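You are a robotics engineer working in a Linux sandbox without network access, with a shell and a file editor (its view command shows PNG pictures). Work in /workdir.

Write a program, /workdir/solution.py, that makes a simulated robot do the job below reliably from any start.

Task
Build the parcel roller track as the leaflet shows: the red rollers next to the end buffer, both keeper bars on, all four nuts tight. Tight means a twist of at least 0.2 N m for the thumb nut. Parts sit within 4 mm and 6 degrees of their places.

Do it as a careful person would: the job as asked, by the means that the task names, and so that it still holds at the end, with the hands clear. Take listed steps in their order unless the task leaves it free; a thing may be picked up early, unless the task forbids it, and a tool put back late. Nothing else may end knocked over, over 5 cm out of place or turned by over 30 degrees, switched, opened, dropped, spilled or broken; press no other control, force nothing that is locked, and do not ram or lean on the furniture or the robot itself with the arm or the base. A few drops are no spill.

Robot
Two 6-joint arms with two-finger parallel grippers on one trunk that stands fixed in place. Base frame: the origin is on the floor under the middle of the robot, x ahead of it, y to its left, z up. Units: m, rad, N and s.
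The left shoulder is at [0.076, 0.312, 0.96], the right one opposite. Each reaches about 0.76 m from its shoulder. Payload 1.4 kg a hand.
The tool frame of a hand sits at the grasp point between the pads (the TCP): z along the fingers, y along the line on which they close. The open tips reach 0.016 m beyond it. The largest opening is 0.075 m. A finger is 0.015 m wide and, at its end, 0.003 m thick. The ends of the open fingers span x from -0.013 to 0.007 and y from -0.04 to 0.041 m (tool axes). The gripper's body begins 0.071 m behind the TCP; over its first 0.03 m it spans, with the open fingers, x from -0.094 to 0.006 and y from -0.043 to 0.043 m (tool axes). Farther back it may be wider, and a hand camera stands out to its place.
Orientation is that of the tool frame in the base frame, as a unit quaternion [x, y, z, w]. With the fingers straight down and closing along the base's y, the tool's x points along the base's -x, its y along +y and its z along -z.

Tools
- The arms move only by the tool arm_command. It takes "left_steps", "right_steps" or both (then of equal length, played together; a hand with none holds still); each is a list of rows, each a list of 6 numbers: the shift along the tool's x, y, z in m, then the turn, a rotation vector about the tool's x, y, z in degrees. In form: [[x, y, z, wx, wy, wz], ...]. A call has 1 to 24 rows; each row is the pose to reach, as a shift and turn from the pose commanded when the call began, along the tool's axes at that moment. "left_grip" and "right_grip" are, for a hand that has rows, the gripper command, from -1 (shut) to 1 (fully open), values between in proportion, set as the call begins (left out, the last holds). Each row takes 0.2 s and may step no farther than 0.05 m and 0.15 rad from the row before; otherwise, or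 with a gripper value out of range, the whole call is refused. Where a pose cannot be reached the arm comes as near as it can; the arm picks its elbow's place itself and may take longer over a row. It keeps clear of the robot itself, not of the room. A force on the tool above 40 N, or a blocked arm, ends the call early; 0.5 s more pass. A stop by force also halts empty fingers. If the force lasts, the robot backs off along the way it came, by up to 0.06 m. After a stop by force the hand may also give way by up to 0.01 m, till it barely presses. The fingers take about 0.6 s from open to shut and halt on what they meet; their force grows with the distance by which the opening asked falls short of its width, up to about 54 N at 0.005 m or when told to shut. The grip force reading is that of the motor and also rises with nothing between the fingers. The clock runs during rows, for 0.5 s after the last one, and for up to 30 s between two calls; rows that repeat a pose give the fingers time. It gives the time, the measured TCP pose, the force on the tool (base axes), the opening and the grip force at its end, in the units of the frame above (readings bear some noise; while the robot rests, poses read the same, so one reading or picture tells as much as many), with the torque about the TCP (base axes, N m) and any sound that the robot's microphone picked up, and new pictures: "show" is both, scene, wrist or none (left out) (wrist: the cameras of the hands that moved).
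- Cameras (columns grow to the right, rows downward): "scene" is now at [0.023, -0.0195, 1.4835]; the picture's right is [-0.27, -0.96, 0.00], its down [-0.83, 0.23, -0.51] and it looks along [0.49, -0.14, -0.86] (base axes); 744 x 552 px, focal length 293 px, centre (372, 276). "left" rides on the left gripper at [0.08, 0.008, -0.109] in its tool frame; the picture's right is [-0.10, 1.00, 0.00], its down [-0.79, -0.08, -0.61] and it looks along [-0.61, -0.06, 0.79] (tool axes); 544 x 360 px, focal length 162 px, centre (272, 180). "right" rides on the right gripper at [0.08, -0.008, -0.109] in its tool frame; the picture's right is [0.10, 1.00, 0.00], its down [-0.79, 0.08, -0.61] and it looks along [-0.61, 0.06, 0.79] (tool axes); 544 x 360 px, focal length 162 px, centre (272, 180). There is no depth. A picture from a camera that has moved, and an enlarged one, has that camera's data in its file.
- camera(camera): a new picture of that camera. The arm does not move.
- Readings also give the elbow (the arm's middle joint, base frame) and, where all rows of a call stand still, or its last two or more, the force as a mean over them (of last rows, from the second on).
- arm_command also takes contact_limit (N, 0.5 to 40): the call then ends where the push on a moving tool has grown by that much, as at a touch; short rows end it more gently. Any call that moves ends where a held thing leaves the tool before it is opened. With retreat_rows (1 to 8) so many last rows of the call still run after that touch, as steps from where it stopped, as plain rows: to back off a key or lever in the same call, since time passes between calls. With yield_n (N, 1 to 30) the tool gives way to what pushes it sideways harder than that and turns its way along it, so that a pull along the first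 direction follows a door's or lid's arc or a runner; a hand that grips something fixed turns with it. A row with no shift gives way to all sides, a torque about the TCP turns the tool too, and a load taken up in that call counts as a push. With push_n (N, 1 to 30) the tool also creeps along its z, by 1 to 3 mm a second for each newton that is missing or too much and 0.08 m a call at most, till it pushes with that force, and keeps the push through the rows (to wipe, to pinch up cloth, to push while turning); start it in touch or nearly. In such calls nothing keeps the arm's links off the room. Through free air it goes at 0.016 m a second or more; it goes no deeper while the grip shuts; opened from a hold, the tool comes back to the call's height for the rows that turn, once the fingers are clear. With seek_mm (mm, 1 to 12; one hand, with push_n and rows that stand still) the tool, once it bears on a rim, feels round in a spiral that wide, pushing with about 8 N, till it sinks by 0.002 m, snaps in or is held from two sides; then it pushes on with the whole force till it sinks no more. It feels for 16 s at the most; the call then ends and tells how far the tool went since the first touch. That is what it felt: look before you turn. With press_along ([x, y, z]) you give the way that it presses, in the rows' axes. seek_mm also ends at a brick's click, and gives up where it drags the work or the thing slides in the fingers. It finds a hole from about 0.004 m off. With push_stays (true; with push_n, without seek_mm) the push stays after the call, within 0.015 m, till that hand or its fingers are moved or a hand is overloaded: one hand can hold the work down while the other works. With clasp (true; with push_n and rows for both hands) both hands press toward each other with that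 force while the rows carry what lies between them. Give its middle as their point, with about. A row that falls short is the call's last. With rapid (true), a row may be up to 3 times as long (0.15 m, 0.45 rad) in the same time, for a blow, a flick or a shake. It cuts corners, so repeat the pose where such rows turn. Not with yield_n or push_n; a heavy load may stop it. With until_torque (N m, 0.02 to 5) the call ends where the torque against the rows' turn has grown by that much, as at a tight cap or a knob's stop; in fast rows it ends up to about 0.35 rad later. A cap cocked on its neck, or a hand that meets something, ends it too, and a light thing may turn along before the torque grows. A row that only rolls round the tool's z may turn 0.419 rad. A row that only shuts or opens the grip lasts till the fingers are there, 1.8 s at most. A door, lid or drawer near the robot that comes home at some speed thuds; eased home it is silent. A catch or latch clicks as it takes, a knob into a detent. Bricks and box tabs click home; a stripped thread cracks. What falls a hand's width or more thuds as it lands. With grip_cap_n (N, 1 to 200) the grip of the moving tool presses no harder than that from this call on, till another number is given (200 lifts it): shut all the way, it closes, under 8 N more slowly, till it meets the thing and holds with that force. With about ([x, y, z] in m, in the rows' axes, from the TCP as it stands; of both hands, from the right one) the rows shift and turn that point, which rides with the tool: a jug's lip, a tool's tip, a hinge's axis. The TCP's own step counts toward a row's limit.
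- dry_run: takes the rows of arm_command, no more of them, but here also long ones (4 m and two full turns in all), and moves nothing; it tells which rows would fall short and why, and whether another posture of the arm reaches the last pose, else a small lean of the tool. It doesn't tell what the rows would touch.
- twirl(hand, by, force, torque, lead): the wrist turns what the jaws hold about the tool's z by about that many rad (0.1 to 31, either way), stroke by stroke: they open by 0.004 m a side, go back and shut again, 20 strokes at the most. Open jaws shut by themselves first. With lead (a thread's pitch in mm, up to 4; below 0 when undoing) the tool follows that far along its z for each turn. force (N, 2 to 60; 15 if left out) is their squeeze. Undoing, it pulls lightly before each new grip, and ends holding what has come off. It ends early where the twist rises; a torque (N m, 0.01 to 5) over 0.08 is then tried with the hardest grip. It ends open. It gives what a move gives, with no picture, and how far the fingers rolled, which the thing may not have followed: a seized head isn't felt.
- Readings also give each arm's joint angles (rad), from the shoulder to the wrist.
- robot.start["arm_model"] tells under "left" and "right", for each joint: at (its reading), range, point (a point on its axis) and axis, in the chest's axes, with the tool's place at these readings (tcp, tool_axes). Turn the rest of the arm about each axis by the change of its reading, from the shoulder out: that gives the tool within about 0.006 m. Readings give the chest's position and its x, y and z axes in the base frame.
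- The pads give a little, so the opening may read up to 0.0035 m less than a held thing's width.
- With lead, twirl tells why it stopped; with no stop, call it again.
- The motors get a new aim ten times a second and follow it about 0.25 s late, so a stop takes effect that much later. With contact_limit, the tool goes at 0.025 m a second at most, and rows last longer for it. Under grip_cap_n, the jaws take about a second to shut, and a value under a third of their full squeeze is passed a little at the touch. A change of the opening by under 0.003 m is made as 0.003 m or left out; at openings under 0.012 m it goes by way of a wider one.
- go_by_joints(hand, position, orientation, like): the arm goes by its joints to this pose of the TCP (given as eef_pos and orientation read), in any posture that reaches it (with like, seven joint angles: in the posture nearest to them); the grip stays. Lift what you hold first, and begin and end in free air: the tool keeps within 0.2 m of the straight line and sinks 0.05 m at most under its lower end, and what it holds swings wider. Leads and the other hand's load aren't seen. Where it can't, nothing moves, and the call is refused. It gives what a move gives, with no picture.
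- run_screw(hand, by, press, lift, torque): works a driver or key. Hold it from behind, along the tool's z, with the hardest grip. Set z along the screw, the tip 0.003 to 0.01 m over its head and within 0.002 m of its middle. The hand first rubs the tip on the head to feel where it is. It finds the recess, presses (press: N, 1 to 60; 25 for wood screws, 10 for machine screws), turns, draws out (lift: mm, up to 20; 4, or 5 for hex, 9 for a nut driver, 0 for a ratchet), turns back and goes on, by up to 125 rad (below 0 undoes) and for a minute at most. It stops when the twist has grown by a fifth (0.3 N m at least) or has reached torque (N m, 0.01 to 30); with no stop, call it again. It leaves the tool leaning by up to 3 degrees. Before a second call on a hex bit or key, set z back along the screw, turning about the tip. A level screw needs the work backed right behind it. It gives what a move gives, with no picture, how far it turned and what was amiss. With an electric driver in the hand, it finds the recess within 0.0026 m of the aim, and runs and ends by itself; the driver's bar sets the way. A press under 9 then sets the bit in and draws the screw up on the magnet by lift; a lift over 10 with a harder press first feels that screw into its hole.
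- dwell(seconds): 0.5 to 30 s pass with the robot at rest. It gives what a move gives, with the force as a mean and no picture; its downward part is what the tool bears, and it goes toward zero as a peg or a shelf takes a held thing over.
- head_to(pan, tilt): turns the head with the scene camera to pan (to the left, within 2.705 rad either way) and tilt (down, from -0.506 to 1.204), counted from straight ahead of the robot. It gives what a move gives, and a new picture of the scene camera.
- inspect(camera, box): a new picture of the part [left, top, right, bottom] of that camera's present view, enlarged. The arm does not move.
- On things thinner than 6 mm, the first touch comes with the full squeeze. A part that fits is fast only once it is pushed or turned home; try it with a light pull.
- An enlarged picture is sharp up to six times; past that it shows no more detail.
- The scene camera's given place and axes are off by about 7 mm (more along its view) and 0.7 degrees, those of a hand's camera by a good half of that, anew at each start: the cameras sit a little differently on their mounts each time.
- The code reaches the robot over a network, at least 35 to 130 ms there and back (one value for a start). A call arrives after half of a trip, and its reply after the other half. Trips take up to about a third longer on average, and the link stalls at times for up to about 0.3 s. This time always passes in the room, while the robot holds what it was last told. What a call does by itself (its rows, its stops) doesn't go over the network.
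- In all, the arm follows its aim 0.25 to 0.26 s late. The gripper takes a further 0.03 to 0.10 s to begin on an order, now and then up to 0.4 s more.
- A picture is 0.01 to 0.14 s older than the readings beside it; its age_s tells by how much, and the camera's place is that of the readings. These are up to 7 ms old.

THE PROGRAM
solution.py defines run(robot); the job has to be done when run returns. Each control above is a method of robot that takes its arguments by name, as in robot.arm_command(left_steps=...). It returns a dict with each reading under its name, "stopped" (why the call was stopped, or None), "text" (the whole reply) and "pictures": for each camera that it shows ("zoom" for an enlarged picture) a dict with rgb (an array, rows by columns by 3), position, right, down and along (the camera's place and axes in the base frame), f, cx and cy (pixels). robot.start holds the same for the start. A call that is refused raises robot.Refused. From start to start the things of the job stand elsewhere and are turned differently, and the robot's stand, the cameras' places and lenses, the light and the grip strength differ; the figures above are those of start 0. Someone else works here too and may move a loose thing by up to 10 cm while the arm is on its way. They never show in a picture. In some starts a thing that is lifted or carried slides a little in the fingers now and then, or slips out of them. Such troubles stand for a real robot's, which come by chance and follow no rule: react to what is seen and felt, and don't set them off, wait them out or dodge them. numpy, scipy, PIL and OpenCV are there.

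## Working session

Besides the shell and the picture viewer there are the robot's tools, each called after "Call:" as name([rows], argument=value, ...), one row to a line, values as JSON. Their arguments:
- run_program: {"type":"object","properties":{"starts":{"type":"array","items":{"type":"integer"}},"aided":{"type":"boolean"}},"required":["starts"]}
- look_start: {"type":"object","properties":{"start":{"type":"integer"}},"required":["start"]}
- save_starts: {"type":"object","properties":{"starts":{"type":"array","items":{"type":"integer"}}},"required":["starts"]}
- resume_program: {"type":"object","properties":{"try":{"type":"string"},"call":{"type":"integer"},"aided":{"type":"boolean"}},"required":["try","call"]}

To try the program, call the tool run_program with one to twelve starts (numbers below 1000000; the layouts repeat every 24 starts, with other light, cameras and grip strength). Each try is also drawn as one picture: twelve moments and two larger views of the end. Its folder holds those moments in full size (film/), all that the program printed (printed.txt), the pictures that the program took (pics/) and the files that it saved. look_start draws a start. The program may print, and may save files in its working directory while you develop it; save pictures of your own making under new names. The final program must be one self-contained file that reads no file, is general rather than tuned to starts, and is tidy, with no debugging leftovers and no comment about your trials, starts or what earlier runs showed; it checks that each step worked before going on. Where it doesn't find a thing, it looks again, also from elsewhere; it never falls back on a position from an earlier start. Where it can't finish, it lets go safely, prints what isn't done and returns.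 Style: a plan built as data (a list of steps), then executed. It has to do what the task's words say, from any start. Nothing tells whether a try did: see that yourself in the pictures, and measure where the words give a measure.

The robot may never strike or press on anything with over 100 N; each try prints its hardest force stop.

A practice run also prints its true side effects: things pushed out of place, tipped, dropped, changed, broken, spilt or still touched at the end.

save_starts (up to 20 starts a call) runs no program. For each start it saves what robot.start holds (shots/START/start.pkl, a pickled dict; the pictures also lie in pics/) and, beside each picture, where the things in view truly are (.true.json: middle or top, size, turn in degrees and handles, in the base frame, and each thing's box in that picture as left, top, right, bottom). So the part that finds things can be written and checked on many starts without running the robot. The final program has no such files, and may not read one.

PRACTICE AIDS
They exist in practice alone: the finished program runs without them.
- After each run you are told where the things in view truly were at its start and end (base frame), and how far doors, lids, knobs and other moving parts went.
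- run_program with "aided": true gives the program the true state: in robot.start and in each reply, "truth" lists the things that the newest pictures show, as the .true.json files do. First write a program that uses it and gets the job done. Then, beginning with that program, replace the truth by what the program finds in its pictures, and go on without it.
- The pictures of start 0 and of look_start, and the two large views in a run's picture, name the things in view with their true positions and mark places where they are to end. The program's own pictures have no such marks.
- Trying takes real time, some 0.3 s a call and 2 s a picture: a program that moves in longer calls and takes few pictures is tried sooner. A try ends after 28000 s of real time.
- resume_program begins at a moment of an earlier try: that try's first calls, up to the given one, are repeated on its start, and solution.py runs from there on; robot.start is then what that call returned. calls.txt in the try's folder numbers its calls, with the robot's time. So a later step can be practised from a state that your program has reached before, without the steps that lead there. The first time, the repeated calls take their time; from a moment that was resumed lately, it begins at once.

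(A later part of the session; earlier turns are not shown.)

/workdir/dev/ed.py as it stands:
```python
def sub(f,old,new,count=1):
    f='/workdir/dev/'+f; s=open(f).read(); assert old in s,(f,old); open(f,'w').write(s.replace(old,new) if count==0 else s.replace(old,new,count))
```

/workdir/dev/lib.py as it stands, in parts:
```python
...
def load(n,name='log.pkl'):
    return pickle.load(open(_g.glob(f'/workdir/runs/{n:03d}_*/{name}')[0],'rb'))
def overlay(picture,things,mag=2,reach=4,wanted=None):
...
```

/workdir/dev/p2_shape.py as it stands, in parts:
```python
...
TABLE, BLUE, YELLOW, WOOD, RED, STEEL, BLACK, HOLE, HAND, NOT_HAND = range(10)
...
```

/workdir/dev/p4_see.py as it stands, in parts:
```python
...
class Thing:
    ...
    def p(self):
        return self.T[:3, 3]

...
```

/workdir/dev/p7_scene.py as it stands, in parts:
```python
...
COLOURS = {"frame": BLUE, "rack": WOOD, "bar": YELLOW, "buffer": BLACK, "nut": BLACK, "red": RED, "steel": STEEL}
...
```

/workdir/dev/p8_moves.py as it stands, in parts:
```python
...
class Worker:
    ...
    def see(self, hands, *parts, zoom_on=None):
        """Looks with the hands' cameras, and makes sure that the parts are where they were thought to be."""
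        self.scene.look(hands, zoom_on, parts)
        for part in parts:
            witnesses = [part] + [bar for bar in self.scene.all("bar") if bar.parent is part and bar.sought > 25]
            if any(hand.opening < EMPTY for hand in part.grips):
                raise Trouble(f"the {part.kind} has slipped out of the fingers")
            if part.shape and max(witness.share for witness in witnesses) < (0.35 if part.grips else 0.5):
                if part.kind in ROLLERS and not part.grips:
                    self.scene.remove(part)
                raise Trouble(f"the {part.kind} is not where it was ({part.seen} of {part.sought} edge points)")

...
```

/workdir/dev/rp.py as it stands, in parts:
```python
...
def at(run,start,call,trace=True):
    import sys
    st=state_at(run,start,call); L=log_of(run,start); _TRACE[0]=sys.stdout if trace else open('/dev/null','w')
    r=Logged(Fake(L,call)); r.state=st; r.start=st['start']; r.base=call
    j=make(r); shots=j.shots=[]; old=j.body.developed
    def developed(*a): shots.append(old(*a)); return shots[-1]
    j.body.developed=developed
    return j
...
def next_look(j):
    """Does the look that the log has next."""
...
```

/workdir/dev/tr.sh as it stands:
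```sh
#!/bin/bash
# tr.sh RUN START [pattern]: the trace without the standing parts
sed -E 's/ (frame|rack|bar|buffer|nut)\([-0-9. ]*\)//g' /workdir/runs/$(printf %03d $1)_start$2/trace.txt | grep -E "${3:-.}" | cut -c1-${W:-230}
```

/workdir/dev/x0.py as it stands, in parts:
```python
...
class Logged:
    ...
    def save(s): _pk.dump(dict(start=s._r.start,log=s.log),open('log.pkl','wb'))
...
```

```bash
cd /workdir/dev; export OMP_NUM_THREADS=1 OPENBLAS_NUM_THREADS=1; cat > t_z.py <<'E'
from rp import *
import sys
ims=[]
for spec in sys.argv[1:]:
    run,start,call=map(int,spec.split(':')); j=at(run,start,call); next_look(j); p=j.shots[0]
    im=overlay(p,j.scene.things,mag=4,wanted=[t for t in j.scene.things if t.kind!='hand'])
    im=np.array(im); ims.append(im[4*100:4*260,4*172:4*372]); ims.append(cv2.resize(p.rgb.astype(np.uint8),None,fx=4,fy=4,interpolation=cv2.INTER_CUBIC)[4*100:4*260,4*172:4*372])
Image.fromarray(np.vstack([np.hstack(ims[i:i+2]) for i in range(0,len(ims),2)])).save('/tmp/m.png')
E
python3 t_z.py 47:122:53 47:129:295; cp t_z.py crop.py; cat p4_see.py
```

```text
  54    0.0   look r[  0.2   0.1   0.3  -0.3  -0.4  -0.1] frame 51/169 rack 193/249 red 49/110
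 296    0.0   look l[ -0.4   0.3  -0.4  -0.6  -1.0  -0.0] frame 159/189 rack 0/0 bar 78/91 bar 170/181 nut 29/64

# ---------------------------------------------------------------- pictures and the fit of shapes to them

FEW = 20        # edge points: fewer prove little


class Thing:
    """Something with a pose T, and mostly a shape. It moves with its parent: the table, a rack, the frame or a hand."""

    def __init__(self, kind, T, parent=None, shape=None):
        self.kind, self.shape = kind, shape or SHAPES.get(kind)
        self.parent, self.local = None, None
        self.grips, self.origin = {}, None      # while it is held: by which hands, and where it can be put back
        self.seat = None                        # the place on its parent that slots or pins keep it in
        self.fallen = False                     # it may lie any way up, and on other parts
        self.seen, self.sought, self.cov = 0, 0, None
        self.put(T, parent)

    def put(self, T, parent=None):
        self.parent = parent or self.parent
        self.local = inv(self.parent.T) @ T if self.parent else T

    @property
    def T(self):
        return self.parent.T @ self.local if self.parent else self.local

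    @property
    def p(self):
        return self.T[:3, 3]

    @property
    def line(self):
        """The thing itself and all that it rides on."""
        return [self] + (self.parent.line if self.parent else [])

    def hold(self, hands):
        """Notes the poses of the hands that grip it, in its own axes."""
        self.grips = {hand: inv(self.T) @ hand.T for hand in hands}

    def follow(self):
        """Takes the pose that agrees best with where the hands that grip it are now."""
        marks = 0.01 * np.vstack([np.eye(3), -np.eye(3)])
        own = np.vstack([apply(G, marks) for G in self.grips.values()])
        now = np.vstack([apply(hand.T, marks) for hand in self.grips])
        R = Rotation.align_vectors(now - now.mean(0), own - own.mean(0))[0].as_matrix()
        self.put(pose(now.mean(0) - R @ own.mean(0), R))

    @property
    def share(self):
        """The share of its visible edges that the last fit found where they should be."""
        return self.seen / max(self.sought, FEW)


def told_pose(shot):
    axes = np.array([shot["right"], shot["down"], shot["along"]], float).T
    return pose(shot["position"], Rotation.from_matrix(axes).as_matrix())


def table_colour(rgb):
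    """The colour of the table, told by its surplus of green, which is the same in warm and in cold light."""
    x = cv2.blur(rgb[..., :3], (3, 3))[::3, ::3].reshape(-1, 3).astype(float) + 1
    tint = np.log(x) @ [[-1, 1], [2, 0], [-1, -1]]
    green = np.all(np.abs(tint - (0.43, -0.1)) < (0.15, 0.45), 1) & (x[:, 1] > 35)
    if green.mean() < 0.01:
        return None
    return np.median(x[np.all(np.abs(tint - np.median(tint[green], 0)) < 0.12, 1) & (x[:, 1] > 35)], 0)


def likeness(rgb, green):
    """For each colour in the last axis: how much it looks like TABLE, BLUE, ... (0 to 1), judged against the table."""
    def over(x, edge, width):
        return np.clip((x - edge) / width + 0.5, 0, 1)

    log = np.log((rgb + 4) / (green + 4))
    a, b, light = log[..., 0] - log[..., 1], log[..., 2] - log[..., 1], log.mean(-1)
    blue = over(b - a, 0.3, 0.2)
    red = over(a, 0.72, 0.2)
    yellow = over(-b - a, 0.05, 0.2) * over(-b, 0.3, 0.15)
    wood = over(a - b, 0.3, 0.15) * over(a, 0.22, 0.1) * (1 - yellow) * (1 - red)
    greenish = over(-np.hypot(a, b), -0.15, 0.1)
    table = greenish * over(light, -1.1, 0.3)
    plain = (1 - blue) * (1 - red) * (1 - yellow)
    steel = plain * over(light, -0.8, 0.3) * (1 - 0.7 * table) * (1 - 0.7 * wood)
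    black = plain * over(-light, 0.38, 0.35) * (1 - 0.7 * table)
    return np.stack([(table + greenish) / 2, blue, yellow, wood, red, steel, black, over(-light, 0, 0.4),
                     plain * over(-light, 0.4, 0.3), 1 - plain * over(-light, 0.55, 0.3)], -1)


class Picture:
    def __init__(self, shot, camera, green):
        self.camera = camera
        self.rgb = shot["rgb"][..., :3].astype(np.float32)
        self.f, self.centre = shot["f"], np.array([shot["cx"], shot["cy"]], float)
        self.size = np.array(self.rgb.shape[1::-1])
        self.green = green
        self.blurred = {}

    def project(self, points):
        """Pixels of points that are given in the camera's axes."""
        return self.centre + self.f * points[..., :2] / np.maximum(points[..., 2:], 1e-3)

    def rays(self, pixels):
        pixels = np.asarray(pixels, float)
        return unit(np.concatenate([(pixels - self.centre) / self.f, np.ones_like(pixels[..., :1])], -1))

    def sample(self, pixels, scale):
        if scale not in self.blurred:
            self.blurred[scale] = cv2.GaussianBlur(self.rgb, (0, 0), 0.6 * scale)
        grid = (pixels - 0.5).astype(np.float32)
        return cv2.remap(self.blurred[scale], grid, None, cv2.INTER_LINEAR, borderMode=cv2.BORDER_REPLICATE)

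    def place(self, things):
        """The things' shapes with their poses in the camera's axes."""
        view = inv(self.camera.T)
        return [(thing.shape, view @ thing.T) for thing in things]


def cast(placed, rays):
    """First hits of the camera's rays on (shape, pose in the camera's axes) pairs: depth, colour, normal."""
    depth, colour, normal = np.full(len(rays), np.inf), np.full(len(rays), TABLE), np.zeros((len(rays), 3))
    for shape, T in placed:
        t, c, n = shape.cast(inv(T)[:3, 3], rays @ T[:3, :3])
        better = t < depth
        depth[better], colour[better], normal[better] = t[better], c[better], n[better] @ T[:3, :3].T
    return depth, colour, normal


def visible_edges(picture, placed, wanted, scale, most=400):
    """Edge points of placed[i], i in wanted, that the picture should show, with the colours on their two sides."""
    owner, local, seen_at, across = [], [], [], []
    for i in wanted:
        shape, T = placed[i]
        points, tangents = shape.edges(inv(T)[:3, 3])
        X = apply(T, points)
        pixels = picture.project(X)
        run = picture.project(X + MM * tangents @ T[:3, :3].T) - pixels
        speed = np.linalg.norm(run, axis=1)
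        ok = np.flatnonzero((X[:, 2] > 0.02) & (speed > 0.2 * picture.f * MM / np.maximum(X[:, 2], 0.02))
                            & np.all((pixels > 4 * scale) & (pixels < picture.size - 4 * scale), 1))
        steps = np.cumsum(np.minimum(speed[ok] * Shape.SPACING / MM, 3 * scale))
        if len(ok):
            ok = ok[np.unique((steps / max(3 * scale, steps[-1] / (3 * most))).astype(int), return_index=True)[1]]
        owner.append(np.full(len(ok), i))
        local.append(points[ok])
        seen_at.append(X[ok])
        across.append(unit(run[ok][:, ::-1] * [1, -1]))
    owner, local, X, across = (np.concatenate(v) for v in (owner, local, seen_at, across))
    ok = cast(placed, unit(X))[0] > np.linalg.norm(X, axis=1) - 0.4 * MM
    owner, local, X, across = owner[ok], local[ok], X[ok], across[ok]
    offsets = np.array([-2.2 * scale, -0.1, 0.1, 2.2 * scale])[:, None, None]
    depth, colour, normal = cast(placed, picture.rays(picture.project(X) + offsets * across).reshape(-1, 3))
    depth, colour, normal = depth.reshape(4, -1), colour.reshape(4, -1), normal.reshape(4, -1, 3)
    rise = (normal[3] - normal[0]) @ picture.camera.T[2, :3]
    finger = np.array([shape in FINGERS.values() for shape, _ in placed])[owner]
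    plain = (colour[0] == colour[1]) & (colour[2] == colour[3]) & (finger | np.all(colour != HAND, 0))
    crease = ((normal[1] * normal[2]).sum(1) < 0.9) & (np.abs(rise) > 0.5) & (colour[0] != STEEL) & ~finger
    ok = plain & ((colour[0] != colour[3]) | crease)
    colour[(colour != HAND) & finger] = NOT_HAND
    matt_crease = (colour[0] == colour[3]) & (colour[0] != YELLOW)
    sign = np.sign(rise) * matt_crease + (colour[0] == HOLE) - 1 * (colour[3] == HOLE)
    return owner[ok], local[ok], X[ok], across[ok], colour[0][ok], colour[3][ok], sign[ok]


def find_edges(picture, pixels, across, before, after, sign, scale, reach):
    """Searches across each expected edge for a step between its two colours. Gives pixels and which were found."""
    reach = np.broadcast_to(reach, len(pixels))[:, None]
    n = int(np.ceil(reach.max() / scale * 2))
    offsets = np.arange(-n - 6, n + 7) * scale / 2
    line = pixels[:, None] + offsets[:, None] * across[:, None]
    side = (across[:, ::-1] * [1, -1])[:, None] * scale
    profile = sum(picture.sample(line + k * side, scale) for k in (-1, 0, 1)) / 3
    like = likeness(profile, picture.green)
    root = np.sqrt(profile + 4)
    step = root[:, 7:-3] - root[:, 3:-7]
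    strength = np.where(sign[:, None] == 0, np.linalg.norm(step, axis=2), step.sum(2) * sign[:, None] / 1.73)
    rows = np.arange(len(pixels))
    other = like[rows, :, np.maximum(before, after)]
    like[..., TABLE] = np.maximum(like[..., TABLE], 0.5 - other)        # beyond the table, anything else may show
    like[..., YELLOW] = np.maximum(like[..., YELLOW], 0.6 * like[..., WOOD])        # brown where it mirrors the hand
    gate = like[rows, 1:-11, before] * like[rows, 11:-1, after]
    lower, middle, upper = strength[:, :-2], strength[:, 1:-1], strength[:, 2:]
    peak = (middle >= lower) & (middle > upper) & (middle > 0.3) & (gate > 0.2) & (np.abs(offsets[6:-6]) <= reach)
    score = peak * gate * middle / (middle + 1.5) * np.exp(-0.5 * (offsets[6:-6] / (0.7 * reach)) ** 2)
    best = score.argmax(1)
    lower, middle, upper = lower[rows, best], middle[rows, best], upper[rows, best]
    fine = np.clip((upper - lower) / np.maximum(2 * (2 * middle - lower - upper), 1e-6), -0.5, 0.5)
    return pixels + (offsets[6 + best] + fine * scale / 2)[:, None] * across, score[rows, best] > 0


def weakest_share(picture, things, wanted):
    """The share of the wanted things' edges that are where they should be, in the direction in which it is least."""
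    indices = [things.index(thing) for thing in wanted]
    _, _, X, across, *looks = visible_edges(picture, picture.place(things), indices, 1)
    if len(X) < FEW:
        return 0.0
    pulls = unit(np.c_[across, -(across * X[:, :2]).sum(1) / X[:, 2]])
    found, ok = find_edges(picture, picture.project(X), across, *looks, 1, 3)
    ok &= np.linalg.norm(found - picture.project(X), axis=1) < 1.5
    return eigvalsh(pulls[ok].T @ pulls[ok], pulls.T @ pulls + 1e-3 * np.eye(3))[0]


def fit(pictures, things, doubts, slack, wanted=None):
    """Moves all that is in doubt (things, cameras, what carries them) until the things' edges match the pictures.

    doubts tells how far each may be off, in shifts and turns along its own axes; slack, how far (rad) each round
    searches. Only the edges of the wanted things count (left out: all but the robot); the others just hide.
    """
    free = list(doubts)
    prior = [thing.local for thing in free]
    weight = 1 / np.square(np.concatenate([doubts[thing] for thing in free]))
    wanted = wanted or [thing for thing in things if thing.kind not in ("hand", "finger")]
    indices = [things.index(thing) for thing in wanted]

    def misses(picture, owner, local, found, across, moves):
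        stack, camera = np.array([thing.T for thing in things])[owner], picture.camera.T
        points = np.einsum("nij,nj->ni", stack[:, :3, :3], local) + stack[:, :3, 3]
        X = apply(inv(camera), points)
        z = np.maximum(X[:, 2], 1e-3)
        pull = np.c_[across, -(across * X[:, :2]).sum(1) / z] * (picture.f / z)[:, None] @ camera[:3, :3].T
        J = np.zeros((len(X), len(weight)))
        for k, thing in enumerate(free):
            rows, T = np.flatnonzero(moves[owner, k]), thing.T
            own = pull[rows] @ T[:3, :3] * moves[owner[rows], k, None]
            J[rows, 6 * k:6 * k + 6] = np.c_[own, np.cross(apply(inv(T), points[rows]), own)]
        return ((found - picture.project(X)) * across).sum(1), J

    for angle in slack:
        matches, sought = [], np.zeros(len(things), int)
        for picture in pictures:
            scale = int(np.clip(angle * picture.f / 12, 1, 3))
            owner, local, X, across, *looks = visible_edges(picture, picture.place(things), indices, scale)
            if len(owner):
                reach = np.maximum(3, angle * picture.f * np.clip(0.18 / X[:, 2], 1, 3))
                found, ok = find_edges(picture, picture.project(X), across, *looks, scale, reach)
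                moves = np.array([[(f in thing.line) - (f in picture.camera.line) for f in free] for thing in things])
                matches.append((picture, reach[ok], owner[ok], local[ok], found[ok], across[ok], moves))
                sought += np.bincount(owner, minlength=len(things))
        for narrowing in (0.6, 0.4, 0.25, 0.15, 0.1):
            offs = [inv(thing.local) @ P for thing, P in zip(free, prior)]
            pull = weight * np.concatenate([np.r_[off[:3, 3], turn_of(off)] for off in offs])
            normal, seen = np.diag(weight), np.zeros(len(things), int)
            for picture, reach, *match in matches:
                miss, J = misses(picture, *match)
                width = np.maximum(0.6, narrowing * reach)
                w = 0.1 / width ** 2 / (1 + (miss / width) ** 2) ** 2
                normal += J.T @ (J * w[:, None])
                pull += J.T @ (w * miss)
                seen += np.bincount(match[0][np.abs(miss) < np.maximum(1.5, 0.3 * reach)], minlength=len(things))
            for thing, step in zip(free, np.linalg.solve(normal, pull).reshape(-1, 6)):
                thing.local = thing.local @ pose(step[:3], turn(step[3:]))
    for i in indices:
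        things[i].seen, things[i].sought = seen[i], sought[i]
    cov = np.linalg.inv(normal)
    for k, thing in enumerate(free):
        thing.cov = cov[6 * k:6 * k + 6, 6 * k:6 * k + 6]
    return seen.sum() / max(sought.sum(), FEW)


def doubt(shift, angle):
    """Doubt along and about a thing's x, y and z, given in mm and degrees."""
    return np.maximum(np.r_[np.broadcast_to(shift, 3) * MM, np.broadcast_to(angle, 3) * DEG], 1e-6)


def flat_doubt(shift, angle):
    return doubt((shift, shift, 0), (0, 0, angle))
```

View /tmp/m.png

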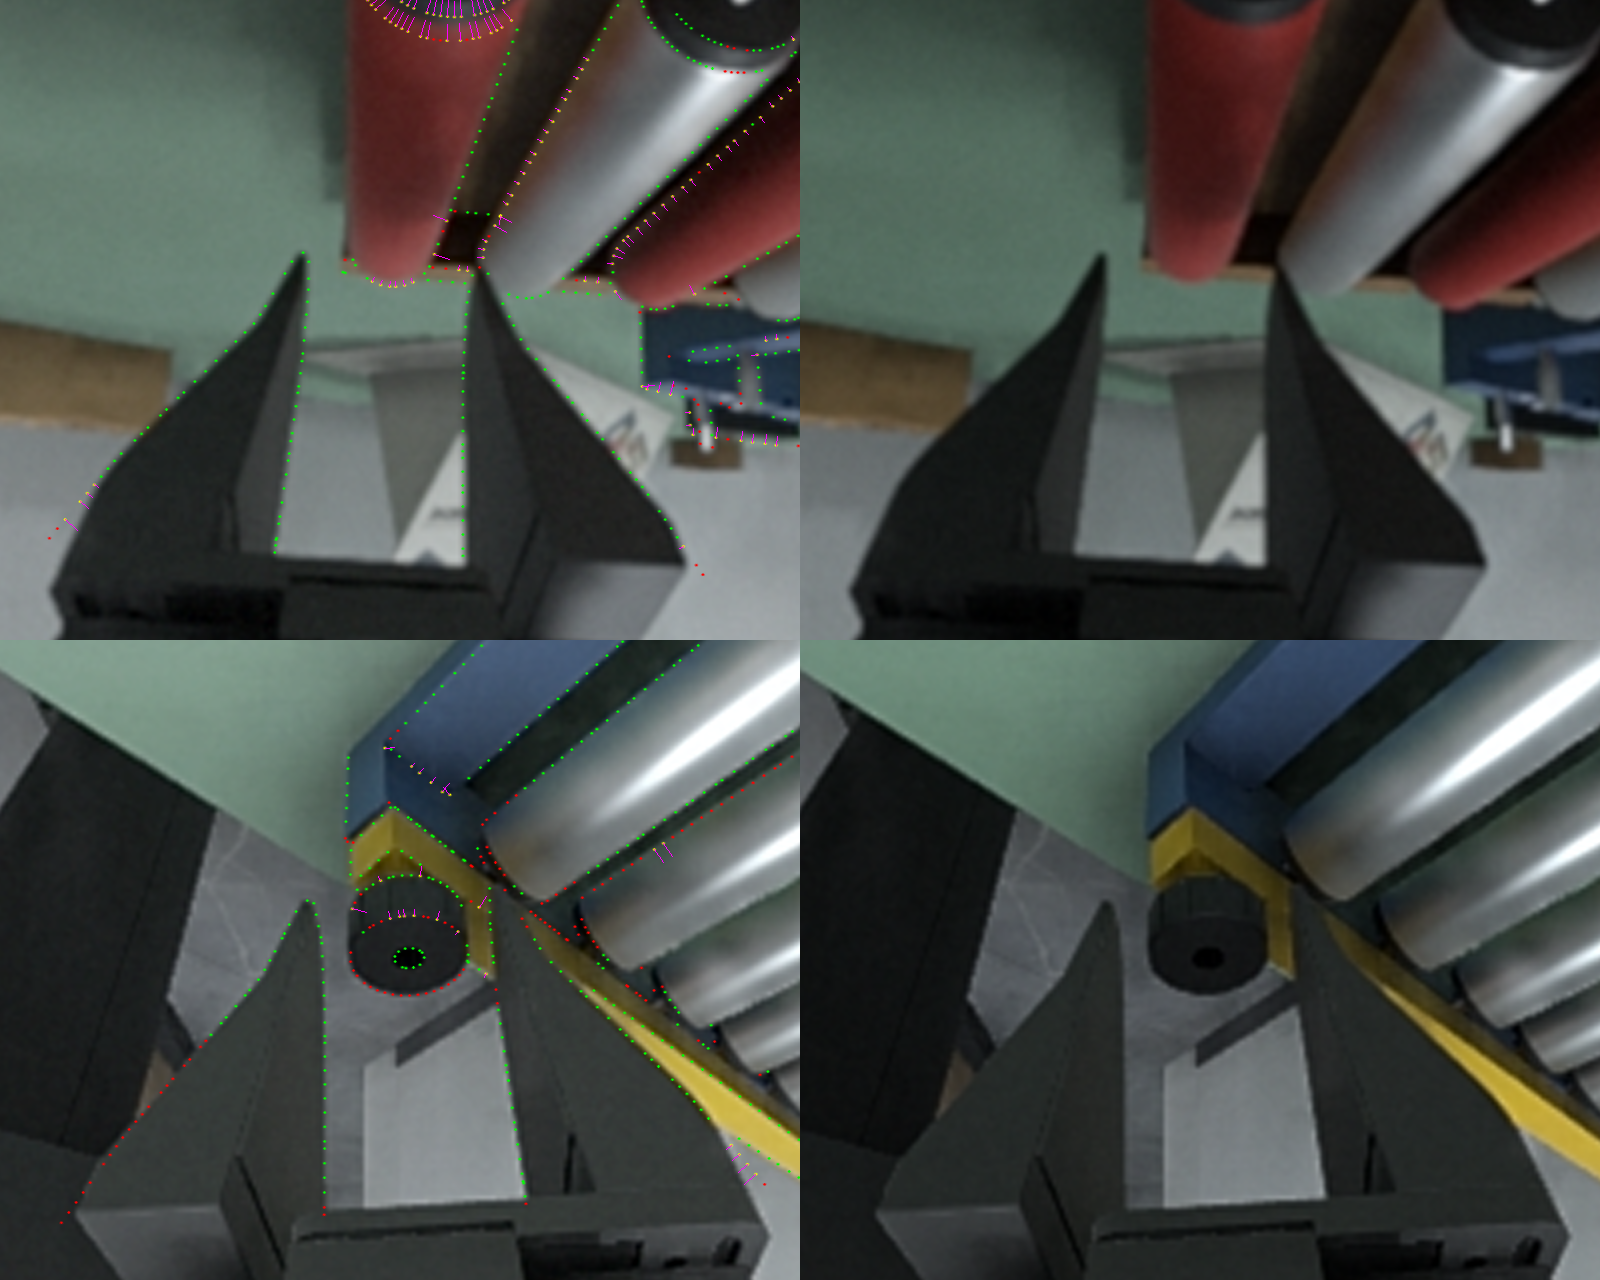

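```bash
cd /workdir/dev; export OMP_NUM_THREADS=1 OPENBLAS_NUM_THREADS=1; grep -m1 survey ../runs/047_start122/trace.txt | cut -c1-300;  ./tr.sh 47 122 "look r|survey" | head -12; MAG=1.5 python3 rp.py 47:122:46 47:122:53
```

```text
   3    3.3 survey missing [] frame(0.537 -0.059 0.740 -90) rack(0.503 -0.423 0.740 120) rack(0.549 0.311 0.740 60) bar(0.370 -0.045 0.748 91) bar(0.420 -0.053 0.748 89) buffer(0.677 -0.072 0.765 -169) nut(0.352 -0.390 0.749 130) nut(0.350 -0.293 0.749 136) nut(0.365 0.194 0.749 31) nut(0.365 0.273 
   3    3.3 survey missing [] | load 
   6    8.4   look r[ -0.8  -3.7   5.0  -0.2  -2.9  -1.7] frame 205/349 rack 152/181
   8   10.1   look r[ -0.2   1.9  -0.4   0.0  -0.1   0.1] frame 145/337 rack 166/212 steel 92/113
  13   18.2   look r[ -5.1  -0.7  -1.6  -0.1   0.1   0.1] frame 493/560 rack 59/78 steel 122/143[ -3.0   0.5   2.4  -0.1  -1.5  -0.2] bar 0/0 bar 76/76
  19   23.4   look r[  0.5  -0.9  -1.2  -0.1   0.1  -0.1] frame 477/564 rack 71/92 steel 103/140 bar 0/0 bar 9/9
  42   58.2   look r[ -1.1  -1.3  -0.1   0.1  -0.0   0.3] frame 429/515 rack 33/74 red 123/132 bar 0/0 bar 0/0
  47   67.5   look r[ -0.3   0.7   0.6  -0.4   0.4  -0.2] frame 54/166 rack 182/229 steel 88/110 red 86/121[ -2.0   0.6   3.2   0.0  -0.3   0.0]
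  54   73.8   look r[  0.2   0.1   0.3  -0.3  -0.4  -0.1] frame 51/169 rack 193/249 red 49/110
  58   79.5 survey missing [] | load ste
  60   85.2   look r[  0.0  -0.0   0.7   0.5  -0.1  -0.0] frame 234/256 rack 100/118
  62   87.9   look r[  0.0   1.1  -1.1   0.0  -0.0   0.3] frame 108/257 rack 186/267 red 85/114[ -1.2   3.7   0.5  -0.8   1.4  -0.2]
  68   96.8   look r[ -0.1  -0.4  -0.6  -0.0   0.2  -0.0] frame 121/270 rack 160/198 red 110/137[ -0.9   0.6  -3.1   0.2   0.8   0.6] steel 94/134
  47    0.0   look r[ -0.3   0.7   0.6  -0.4   0.4  -0.2] frame 54/166 rack 182/229 steel 88/110 red 86/121[ -2.0   0.6   3.2   0.0  -0.3   0.0]
  54    0.0   look r[  0.2   0.1   0.3  -0.3  -0.4  -0.1] frame 51/169 rack 193/249 red 49/110
```

View /tmp/m.png

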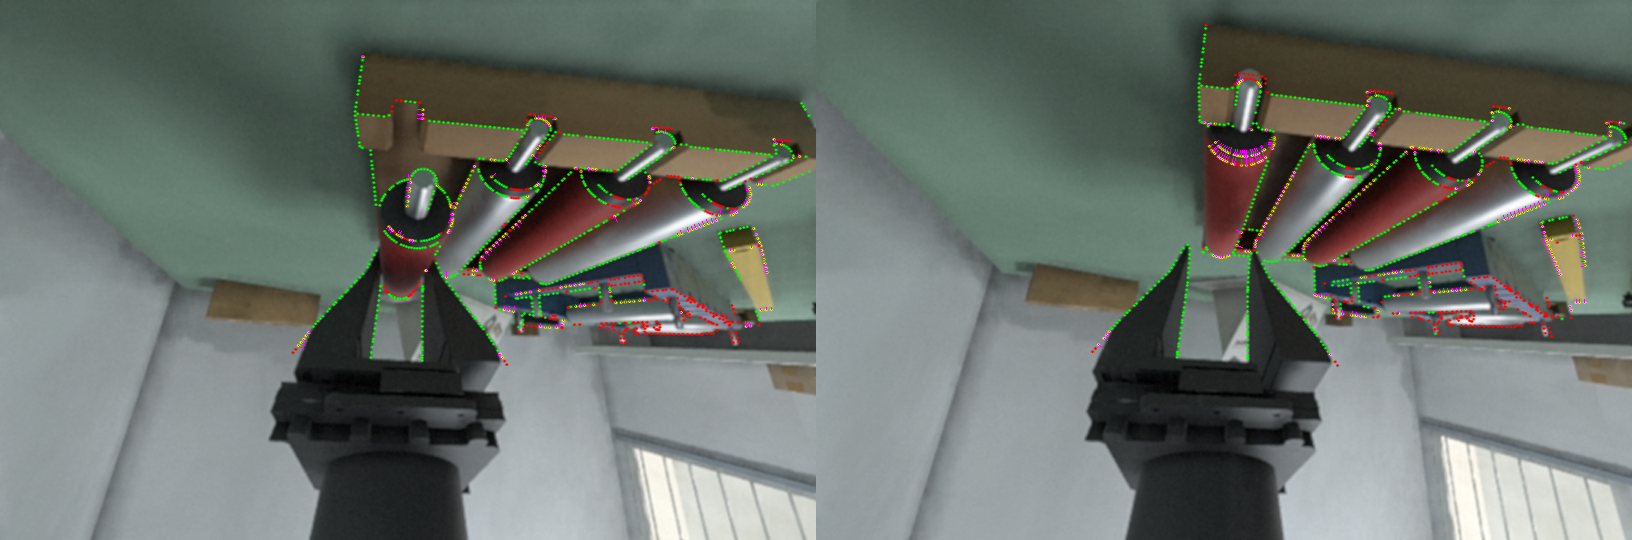

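```bash
cd /workdir/dev; export OMP_NUM_THREADS=1 OPENBLAS_NUM_THREADS=1; cat > e_tmp.py <<'E'
from ed import sub
sub('p8_moves.py','''            if part.shape and max(witness.share for witness in witnesses) < (0.35 if part.grips else 0.5):
''','''            faint = part.grips or COLOURS.get(part.kind) == BLACK
            if part.shape and max(witness.share for witness in witnesses) < (0.35 if faint else 0.5):
''')
E
python3 e_tmp.py; cat sim.py; python3 - <<'E'
import pickle,numpy as np
W=pickle.load(open('worlds.pkl','rb')); print(type(W)); k=list(W)[0] if isinstance(W,dict) else 0; print(str(W[k])[:600])
E
```

```text
"""Kinematic dry run of the whole plan on known and on random layouts: reach and collisions along all rows."""
from lib import *
import sys,os,time,io,contextlib
W=pickle.load(open('worlds.pkl','rb')); START=loads(7,0)['start']
def layout(n):
    if n<12: return [(k,T) for k,T in W[n][1]]
    r=np.random.default_rng(n); U=r.uniform
    fx=U(0.52,0.55) if r.random()<0.85 else U(0.55,0.59); f=np.array([fx,U(-0.2,0.02)]); out=[('frame',flat_pose([*f,0.74],-np.pi/2))]
    def place(kind,x,y,yaw,z):
        for _ in range(500):
            T=flat_pose([*(f+[U(*x)*MM,U(*y)*MM]),0.74+z],U(*yaw)*DEG); P=apply(T,SHAPES[kind].points)
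            if all(SHAPES[k].distance(apply(inv(O),P)*(1,1,0)+(0,0,0.005*(k in('frame','rack')))).min()>0.015 for k,O in out): break
        out.append((kind,T)); return T
    racks=[place('rack',(-45,105),(325,390),(-123,-60),0),place('rack',(-45,105),(-390,-325),(-123,-60),0)]
    place('bar',(-145,-115),(-10,60),(86,94),0.008); place('bar',(-195,-165),(-10,80),(85,95),0.008)
    place('buffer',(110,180),(-265,-10),(-45,45),0.025)
    for y in ((220,280),(290,365),(-280,-220),(-365,-290)): place('nut',(-200,-85),y,(0,0),0.009)
    for T,kinds in zip(racks,('ssrs','srss')):
        for seat,k in zip(RACK_SEATS,kinds): out.append(({'s':'steel','r':'red'}[k],T@seat))
    return out
class Fake:
    class Refused(Exception): pass
    def __init__(s): s.start=START; s.r=dict(START,stopped=None,text=''); s.notes={}; s.calls=0; s.time=0
    def flag(s,k,v): s.notes[s.step,k]=min(v,s.notes.get((s.step,k),1))
    def arm_command(s,**a):
        j=s.job; s.calls+=1; r=s.r=dict(s.r)
        hands=[h for h in j.hands if h.side+'_steps' in a]; base={h:h.aim for h in hands}; n=len(a[hands[0].side+'_steps']); s.time+=0.2*n+0.5
        prev=dict(base); o0={h:h.opening for h in hands}
        for h in hands:
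            if h.side+'_grip' in a:
                o=(a[h.side+'_grip']+1)/2*0.075
                if o==0:
                    p=min((p for p in j.scene.parts if p.kind not in('frame','rack')),key=lambda p:p.shape.distance(apply(inv(p.T),[apply(h.T,(0,0,0.008))]))[0])
                    o={'bar':0.0158,'nut':0.026,'buffer':0.0205}.get(p.kind,0.028)
                r[h.side+'_opening']=o
        for i in range(n):
            for h in hands:
                row=np.array(a[h.side+'_steps'][i]); T=base[h]@pose(row[:3],turn(row[3:]*DEG)); g=gap(prev[h],T); prev[h]=T
                if length(g[:3])>0.05 or length(g[3:])>0.15 and length((T[:3,:3].T@g[3:])[:2])>1e-3: s.flag('row too long',-1)
                room=h.chain.solve(T)[1]; read=T; T=h.truly(T)
                if room<0.002: s.flag(h.side+' reach',room)
                held=j.held(h); o=r[h.side+'_opening']; o=o+(o0[h]-o)*max(0,1-(i+1)/3)
                if n>1:
                    skin=apply(T,hand_skin(o)); load=apply(T@inv(held.grips[h]),held.shape.edges(np.array([0.3,0.3,1]))[0][::2]) if held else None
                    for p in j.scene.parts:
                        if p.grips or length(p.p-T[:3,3])>0.45: continue
                        for what,P in (('hand',skin),('load',load)):
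                            if P is None: continue
                            P=apply(inv(p.T),P); P=P[np.all((P>p.shape.low-0.002)&(P<p.shape.high+0.002),1)]
                            d=p.shape.distance(P).min(initial=1)
                            if d<(0.0003 if what=='hand' else 0.002 if length(g[:2])>0.006 and abs(g[2])<0.5*length(g[:2]) else -1): s.flag(f'{h.side} {what if what=="hand" else held.kind} hits {p.kind}',d)
                    if skin[:,2].min()<0.7405: s.flag('table',skin[:,2].min()-0.74)
                r[h.side+'_eef_pos']=read[:3,3]; r[h.side+'_orientation']=Rotation.from_matrix(read[:3,:3]).as_quat()
        return r
class Dry(Job):
    def see(s,hands,*parts,zoom_on=None):
        for h in hands: h.calibrated=True
        for p in s.scene.parts:
            if p.grips: p.follow()
    def find_parts(s): s.park(s.hands)
    def screw_down(s,hand,nut,seat,lean,begin,end):
        nut.local=seat; s.settle({hand:nut_grasp(nut.p,begin,lean)},doubt(1,1))
        s.move({hand:[nut_grasp(nut.p,y,lean) for y in np.linspace(begin,end,13)]}); s.log.append('%s%d/%.0f'%(hand.side[0],lean,(begin-end)/DEG))
    def take(s,part,grasps,opening,*a,**k):
        if part.kind in('bar','buffer'): s.log.append(part.kind+' '+','.join('%.0f:%.0f'%tuple(Rotation.from_matrix((part.T@G)[:3,:3]@DOWN).as_euler('ZXY')[1:]/DEG) for G in grasps.values()))
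        elif part.kind=='nut': s.log.append('n')
        elif part.kind in ROLLERS: s.rollers+=1
        return super().take(part,grasps,opening,*a,**k)
    def pull_frame(s):
        s.log.append('pull %.0f'%(1e3*s.pull_needed())); super().pull_frame()
def world(n,cls=Dry):
    r=Fake(); j=r.job=cls(r); sc=j.scene; j.log=[]; j.rollers=0; r.step=''
    f=layout(n)[0][1]; sc.space=np.minimum(SPOTS[...,0]-(f[0,3]-0.235),0.6-abs(SPOTS[...,1]-f[1,3]))
    for k,T in layout(n):
        if k not in ROLLERS: sc.parts.append(Thing(k,flat_pose([*T[:2,3],0.74+{'bar':0.008,'nut':0.009,'buffer':0.025}.get(k,0)],yaw_of(T)),sc.table))
    for k,T in layout(n):
        if k in ROLLERS:
            rack=min(sc.all('rack'),key=lambda q:length(q.p-T[:3,3])); seat=min(RACK_SEATS,key=lambda q:length((rack.T@q-T)[:3,3])); sc.add(rack,k,seat,seat)
    rng=np.random.default_rng(1000+n)
    if ERR:
        for h in j.hands:
            h.error=rng.normal(size=18)*Hand.SPREAD*np.r_[[0.8]*6,[0.4]*6,[0]*6]; h.note(r.r)
    return r,j
ERR=int(os.environ.get('ERR',0)); MOVE=int(os.environ.get('MOVE',0))
def shove(j,rng):
    sc=j.scene; nuts=j.loose_nuts()
    if not nuts: return
    nut=nuts[rng.integers(len(nuts))]; old=nut.local; sc.parts.remove(nut)
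    for _ in range(100):
        a=rng.uniform(0,6.283); T=shifted(old,rng.uniform(0.04,0.1)*np.array([np.cos(a),np.sin(a),0]))
        if sc.room_at(apply(sc.table.T,[T[:3,3]]))[0]>0.025: nut.local=T; break
    sc.parts.append(nut); j.log.append('shove(%.2f,%.2f)'%tuple(nut.p[:2]))
def go(n):
    r,j=world(n); t=time.time(); fail=''
    for name,step,*a in PLAN:
        r.step=name
        if MOVE and name==('thumb nut 1 on and tight','clear the table before the frame')[n%3==0]: shove(j,np.random.default_rng(n))
        try: getattr(j,step.__name__)(*a)
        except Trouble as e: fail=f'FAIL {name}: {e}'; break
    print(n,'%.3f %.3f'%tuple(layout(n)[0][1][:2,3]),'rollers',j.rollers,' '.join(j.log),'| %.0fs'%(time.time()-t),fail)
    for (st,k),v in r.notes.items():
        if not (st.startswith('draw') and k.split()[-1] in('frame','steel','red') or 'keeper' in st and 'hand hits frame' in k and v>-0.0006): print('      ',st,':',k,'%.1f'%(v*1e3))
if __name__=='__main__':
    for n in eval(sys.argv[1]): go(n)
def upto(n,last):
    r,j=world(n)
    for name,step,*a in PLAN:
        r.step=name
        if MOVE and name==('thumb nut 1 on and tight','clear the table before the frame')[n%3==0]: shove(j,np.random.default_rng(n))
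        if name.startswith(last): return r,j
        getattr(j,step.__name__)(*a)
def tell(j): print('  ',' '.join('%s(%.3f %.3f %.0f)'%(p.kind,*p.p[:2],yaw_of(p.T)/DEG) for p in j.scene.parts if p.parent is j.scene.table))
<class 'dict'>
(array([[ 1.00000000e+00, -7.46676766e-12, -1.94295388e-10,
        -1.14089693e-10],
       [ 7.46676765e-12,  1.00000000e+00, -8.38650059e-11,
        -5.87238045e-11],
       [ 1.94295388e-10,  8.38650059e-11,  1.00000000e+00,
         7.39292206e-01],
       [ 0.00000000e+00,  0.00000000e+00,  0.00000000e+00,
         1.00000000e+00]]), [('frame', array([[ 2.27928847e-03,  9.99997402e-01, -8.76264366e-10,
         5.43742538e-01],
       [-9.99997402e-01,  2.27928847e-03, -3.40501319e-10,
        -1.14457927e-01],
       [-3.38503175e-10,  8.77038191e-10,  1.00000000e+00,
         7.392922
```

```bash
cd /workdir/dev && ls && cat mk.sh && wc -l p*.py && cat sim.py | head -80
```

```text
an1.pkl
an1.py
an2.py
base0.py
builds
cal1.py
cal2.pkl
cal2.py
cal3.py
cal4.pkl
cal4.py
col.py
colours.pkl
crop.py
dry.py
e0.py
e1.py
e10.py
e11.py
e12.py
e13.py
e14.py
e15.py
e16.py
e17.py
e18.py
e19.py
e2.py
e20.py
e3.py
e4.py
e5.py
e6.py
e7.py
e8.py
e9.py
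e_tmp.py
ed.py
kin0.py
lib.py
looks.py
looks_all.pkl
mk.sh
models0.py
mont.py
old
p1_geom.py
p2_shape.py
p3_parts.py
p4_see.py
p5_arm.py
p6_robot.py
p7_scene.py
p8_moves.py
p9_job.py
pa_run.py
reg.py
replay.py
rp.py
sim.py
states
t_a.py
t_att.py
t_b.py
t_c.py
t_cal.py
t_cal2.py
t_cal3.py
t_d.py
t_e.py
t_f.py
t_fall.py
t_fr.py
t_g.py
t_h.py
t_i.py
t_j.py
t_k.py
t_kal.py
t_kal2.py
t_l.py
t_lash.py
t_lash2.py
t_lash3.py
t_lash4.py
t_m.py
t_n.py
t_o.py
t_p.py
t_plan.py
t_q.py
t_r.py
t_rob.py
t_rob2.py
t_survey.py
t_x.py
t_y.py
t_z.py
tr.sh
worlds.pkl
x0.py
x1.py
#!/bin/bash
# mk.sh [experiment.py [state.pkl]]: builds ../solution.py
cd /workdir/dev
if [ -n "$1" ]; then cat p[0-9a]_*.py x0.py $1 > ../solution.py; else cat p[0-9a]_*.py > ../solution.py; fi
if [ -n "$2" ]; then python3 -c "
import base64,zlib
print('RESUME=%r'%base64.b64encode(zlib.compress(open('$2','rb').read())).decode())" >> ../solution.py; fi
python3 -c "import ast;ast.parse(open('/workdir/solution.py').read())"
mkdir -p builds; cp ../solution.py builds/after_$(ls ../runs | cut -c1-3 | sort | tail -1).py
    76 p1_geom.py
   160 p2_shape.py
   112 p3_parts.py
   265 p4_see.py
    60 p5_arm.py
   180 p6_robot.py
   466 p7_scene.py
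   279 p8_moves.py
   552 p9_job.py
    47 pa_run.py
  2197 total
"""Kinematic dry run of the whole plan on known and on random layouts: reach and collisions along all rows."""
from lib import *
import sys,os,time,io,contextlib
W=pickle.load(open('worlds.pkl','rb')); START=loads(7,0)['start']
def layout(n):
    if n<12: return [(k,T) for k,T in W[n][1]]
    r=np.random.default_rng(n); U=r.uniform
    fx=U(0.52,0.55) if r.random()<0.85 else U(0.55,0.59); f=np.array([fx,U(-0.2,0.02)]); out=[('frame',flat_pose([*f,0.74],-np.pi/2))]
    def place(kind,x,y,yaw,z):
        for _ in range(500):
            T=flat_pose([*(f+[U(*x)*MM,U(*y)*MM]),0.74+z],U(*yaw)*DEG); P=apply(T,SHAPES[kind].points)
            if all(SHAPES[k].distance(apply(inv(O),P)*(1,1,0)+(0,0,0.005*(k in('frame','rack')))).min()>0.015 for k,O in out): break
        out.append((kind,T)); return T
    racks=[place('rack',(-45,105),(325,390),(-123,-60),0),place('rack',(-45,105),(-390,-325),(-123,-60),0)]
    place('bar',(-145,-115),(-10,60),(86,94),0.008); place('bar',(-195,-165),(-10,80),(85,95),0.008)
    place('buffer',(110,180),(-265,-10),(-45,45),0.025)
    for y in ((220,280),(290,365),(-280,-220),(-365,-290)): place('nut',(-200,-85),y,(0,0),0.009)
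    for T,kinds in zip(racks,('ssrs','srss')):
        for seat,k in zip(RACK_SEATS,kinds): out.append(({'s':'steel','r':'red'}[k],T@seat))
    return out
class Fake:
    class Refused(Exception): pass
    def __init__(s): s.start=START; s.r=dict(START,stopped=None,text=''); s.notes={}; s.calls=0; s.time=0
    def flag(s,k,v): s.notes[s.step,k]=min(v,s.notes.get((s.step,k),1))
    def arm_command(s,**a):
        j=s.job; s.calls+=1; r=s.r=dict(s.r)
        hands=[h for h in j.hands if h.side+'_steps' in a]; base={h:h.aim for h in hands}; n=len(a[hands[0].side+'_steps']); s.time+=0.2*n+0.5
        prev=dict(base); o0={h:h.opening for h in hands}
        for h in hands:
            if h.side+'_grip' in a:
                o=(a[h.side+'_grip']+1)/2*0.075
                if o==0:
                    p=min((p for p in j.scene.parts if p.kind not in('frame','rack')),key=lambda p:p.shape.distance(apply(inv(p.T),[apply(h.T,(0,0,0.008))]))[0])
                    o={'bar':0.0158,'nut':0.026,'buffer':0.0205}.get(p.kind,0.028)
                r[h.side+'_opening']=o
        for i in range(n):
            for h in hands:
                row=np.array(a[h.side+'_steps'][i]); T=base[h]@pose(row[:3],turn(row[3:]*DEG)); g=gap(prev[h],T); prev[h]=T
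                if length(g[:3])>0.05 or length(g[3:])>0.15 and length((T[:3,:3].T@g[3:])[:2])>1e-3: s.flag('row too long',-1)
                room=h.chain.solve(T)[1]; read=T; T=h.truly(T)
                if room<0.002: s.flag(h.side+' reach',room)
                held=j.held(h); o=r[h.side+'_opening']; o=o+(o0[h]-o)*max(0,1-(i+1)/3)
                if n>1:
                    skin=apply(T,hand_skin(o)); load=apply(T@inv(held.grips[h]),held.shape.edges(np.array([0.3,0.3,1]))[0][::2]) if held else None
                    for p in j.scene.parts:
                        if p.grips or length(p.p-T[:3,3])>0.45: continue
                        for what,P in (('hand',skin),('load',load)):
                            if P is None: continue
                            P=apply(inv(p.T),P); P=P[np.all((P>p.shape.low-0.002)&(P<p.shape.high+0.002),1)]
                            d=p.shape.distance(P).min(initial=1)
                            if d<(0.0003 if what=='hand' else 0.002 if length(g[:2])>0.006 and abs(g[2])<0.5*length(g[:2]) else -1): s.flag(f'{h.side} {what if what=="hand" else held.kind} hits {p.kind}',d)
                    if skin[:,2].min()<0.7405: s.flag('table',skin[:,2].min()-0.74)
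                r[h.side+'_eef_pos']=read[:3,3]; r[h.side+'_orientation']=Rotation.from_matrix(read[:3,:3]).as_quat()
        return r
class Dry(Job):
    def see(s,hands,*parts,zoom_on=None):
        for h in hands: h.calibrated=True
        for p in s.scene.parts:
            if p.grips: p.follow()
    def find_parts(s): s.park(s.hands)
    def screw_down(s,hand,nut,seat,lean,begin,end):
        nut.local=seat; s.settle({hand:nut_grasp(nut.p,begin,lean)},doubt(1,1))
        s.move({hand:[nut_grasp(nut.p,y,lean) for y in np.linspace(begin,end,13)]}); s.log.append('%s%d/%.0f'%(hand.side[0],lean,(begin-end)/DEG))
    def take(s,part,grasps,opening,*a,**k):
        if part.kind in('bar','buffer'): s.log.append(part.kind+' '+','.join('%.0f:%.0f'%tuple(Rotation.from_matrix((part.T@G)[:3,:3]@DOWN).as_euler('ZXY')[1:]/DEG) for G in grasps.values()))
        elif part.kind=='nut': s.log.append('n')
        elif part.kind in ROLLERS: s.rollers+=1
        return super().take(part,grasps,opening,*a,**k)
    def pull_frame(s):
        s.log.append('pull %.0f'%(1e3*s.pull_needed())); super().pull_frame()
def world(n,cls=Dry):
    r=Fake(); j=r.job=cls(r); sc=j.scene; j.log=[]; j.rollers=0; r.step=''
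    f=layout(n)[0][1]; sc.space=np.minimum(SPOTS[...,0]-(f[0,3]-0.235),0.6-abs(SPOTS[...,1]-f[1,3]))
    for k,T in layout(n):
        if k not in ROLLERS: sc.parts.append(Thing(k,flat_pose([*T[:2,3],0.74+{'bar':0.008,'nut':0.009,'buffer':0.025}.get(k,0)],yaw_of(T)),sc.table))
    for k,T in layout(n):
        if k in ROLLERS:
            rack=min(sc.all('rack'),key=lambda q:length(q.p-T[:3,3])); seat=min(RACK_SEATS,key=lambda q:length((rack.T@q-T)[:3,3])); sc.add(rack,k,seat,seat)
    rng=np.random.default_rng(1000+n)
    if ERR:
```

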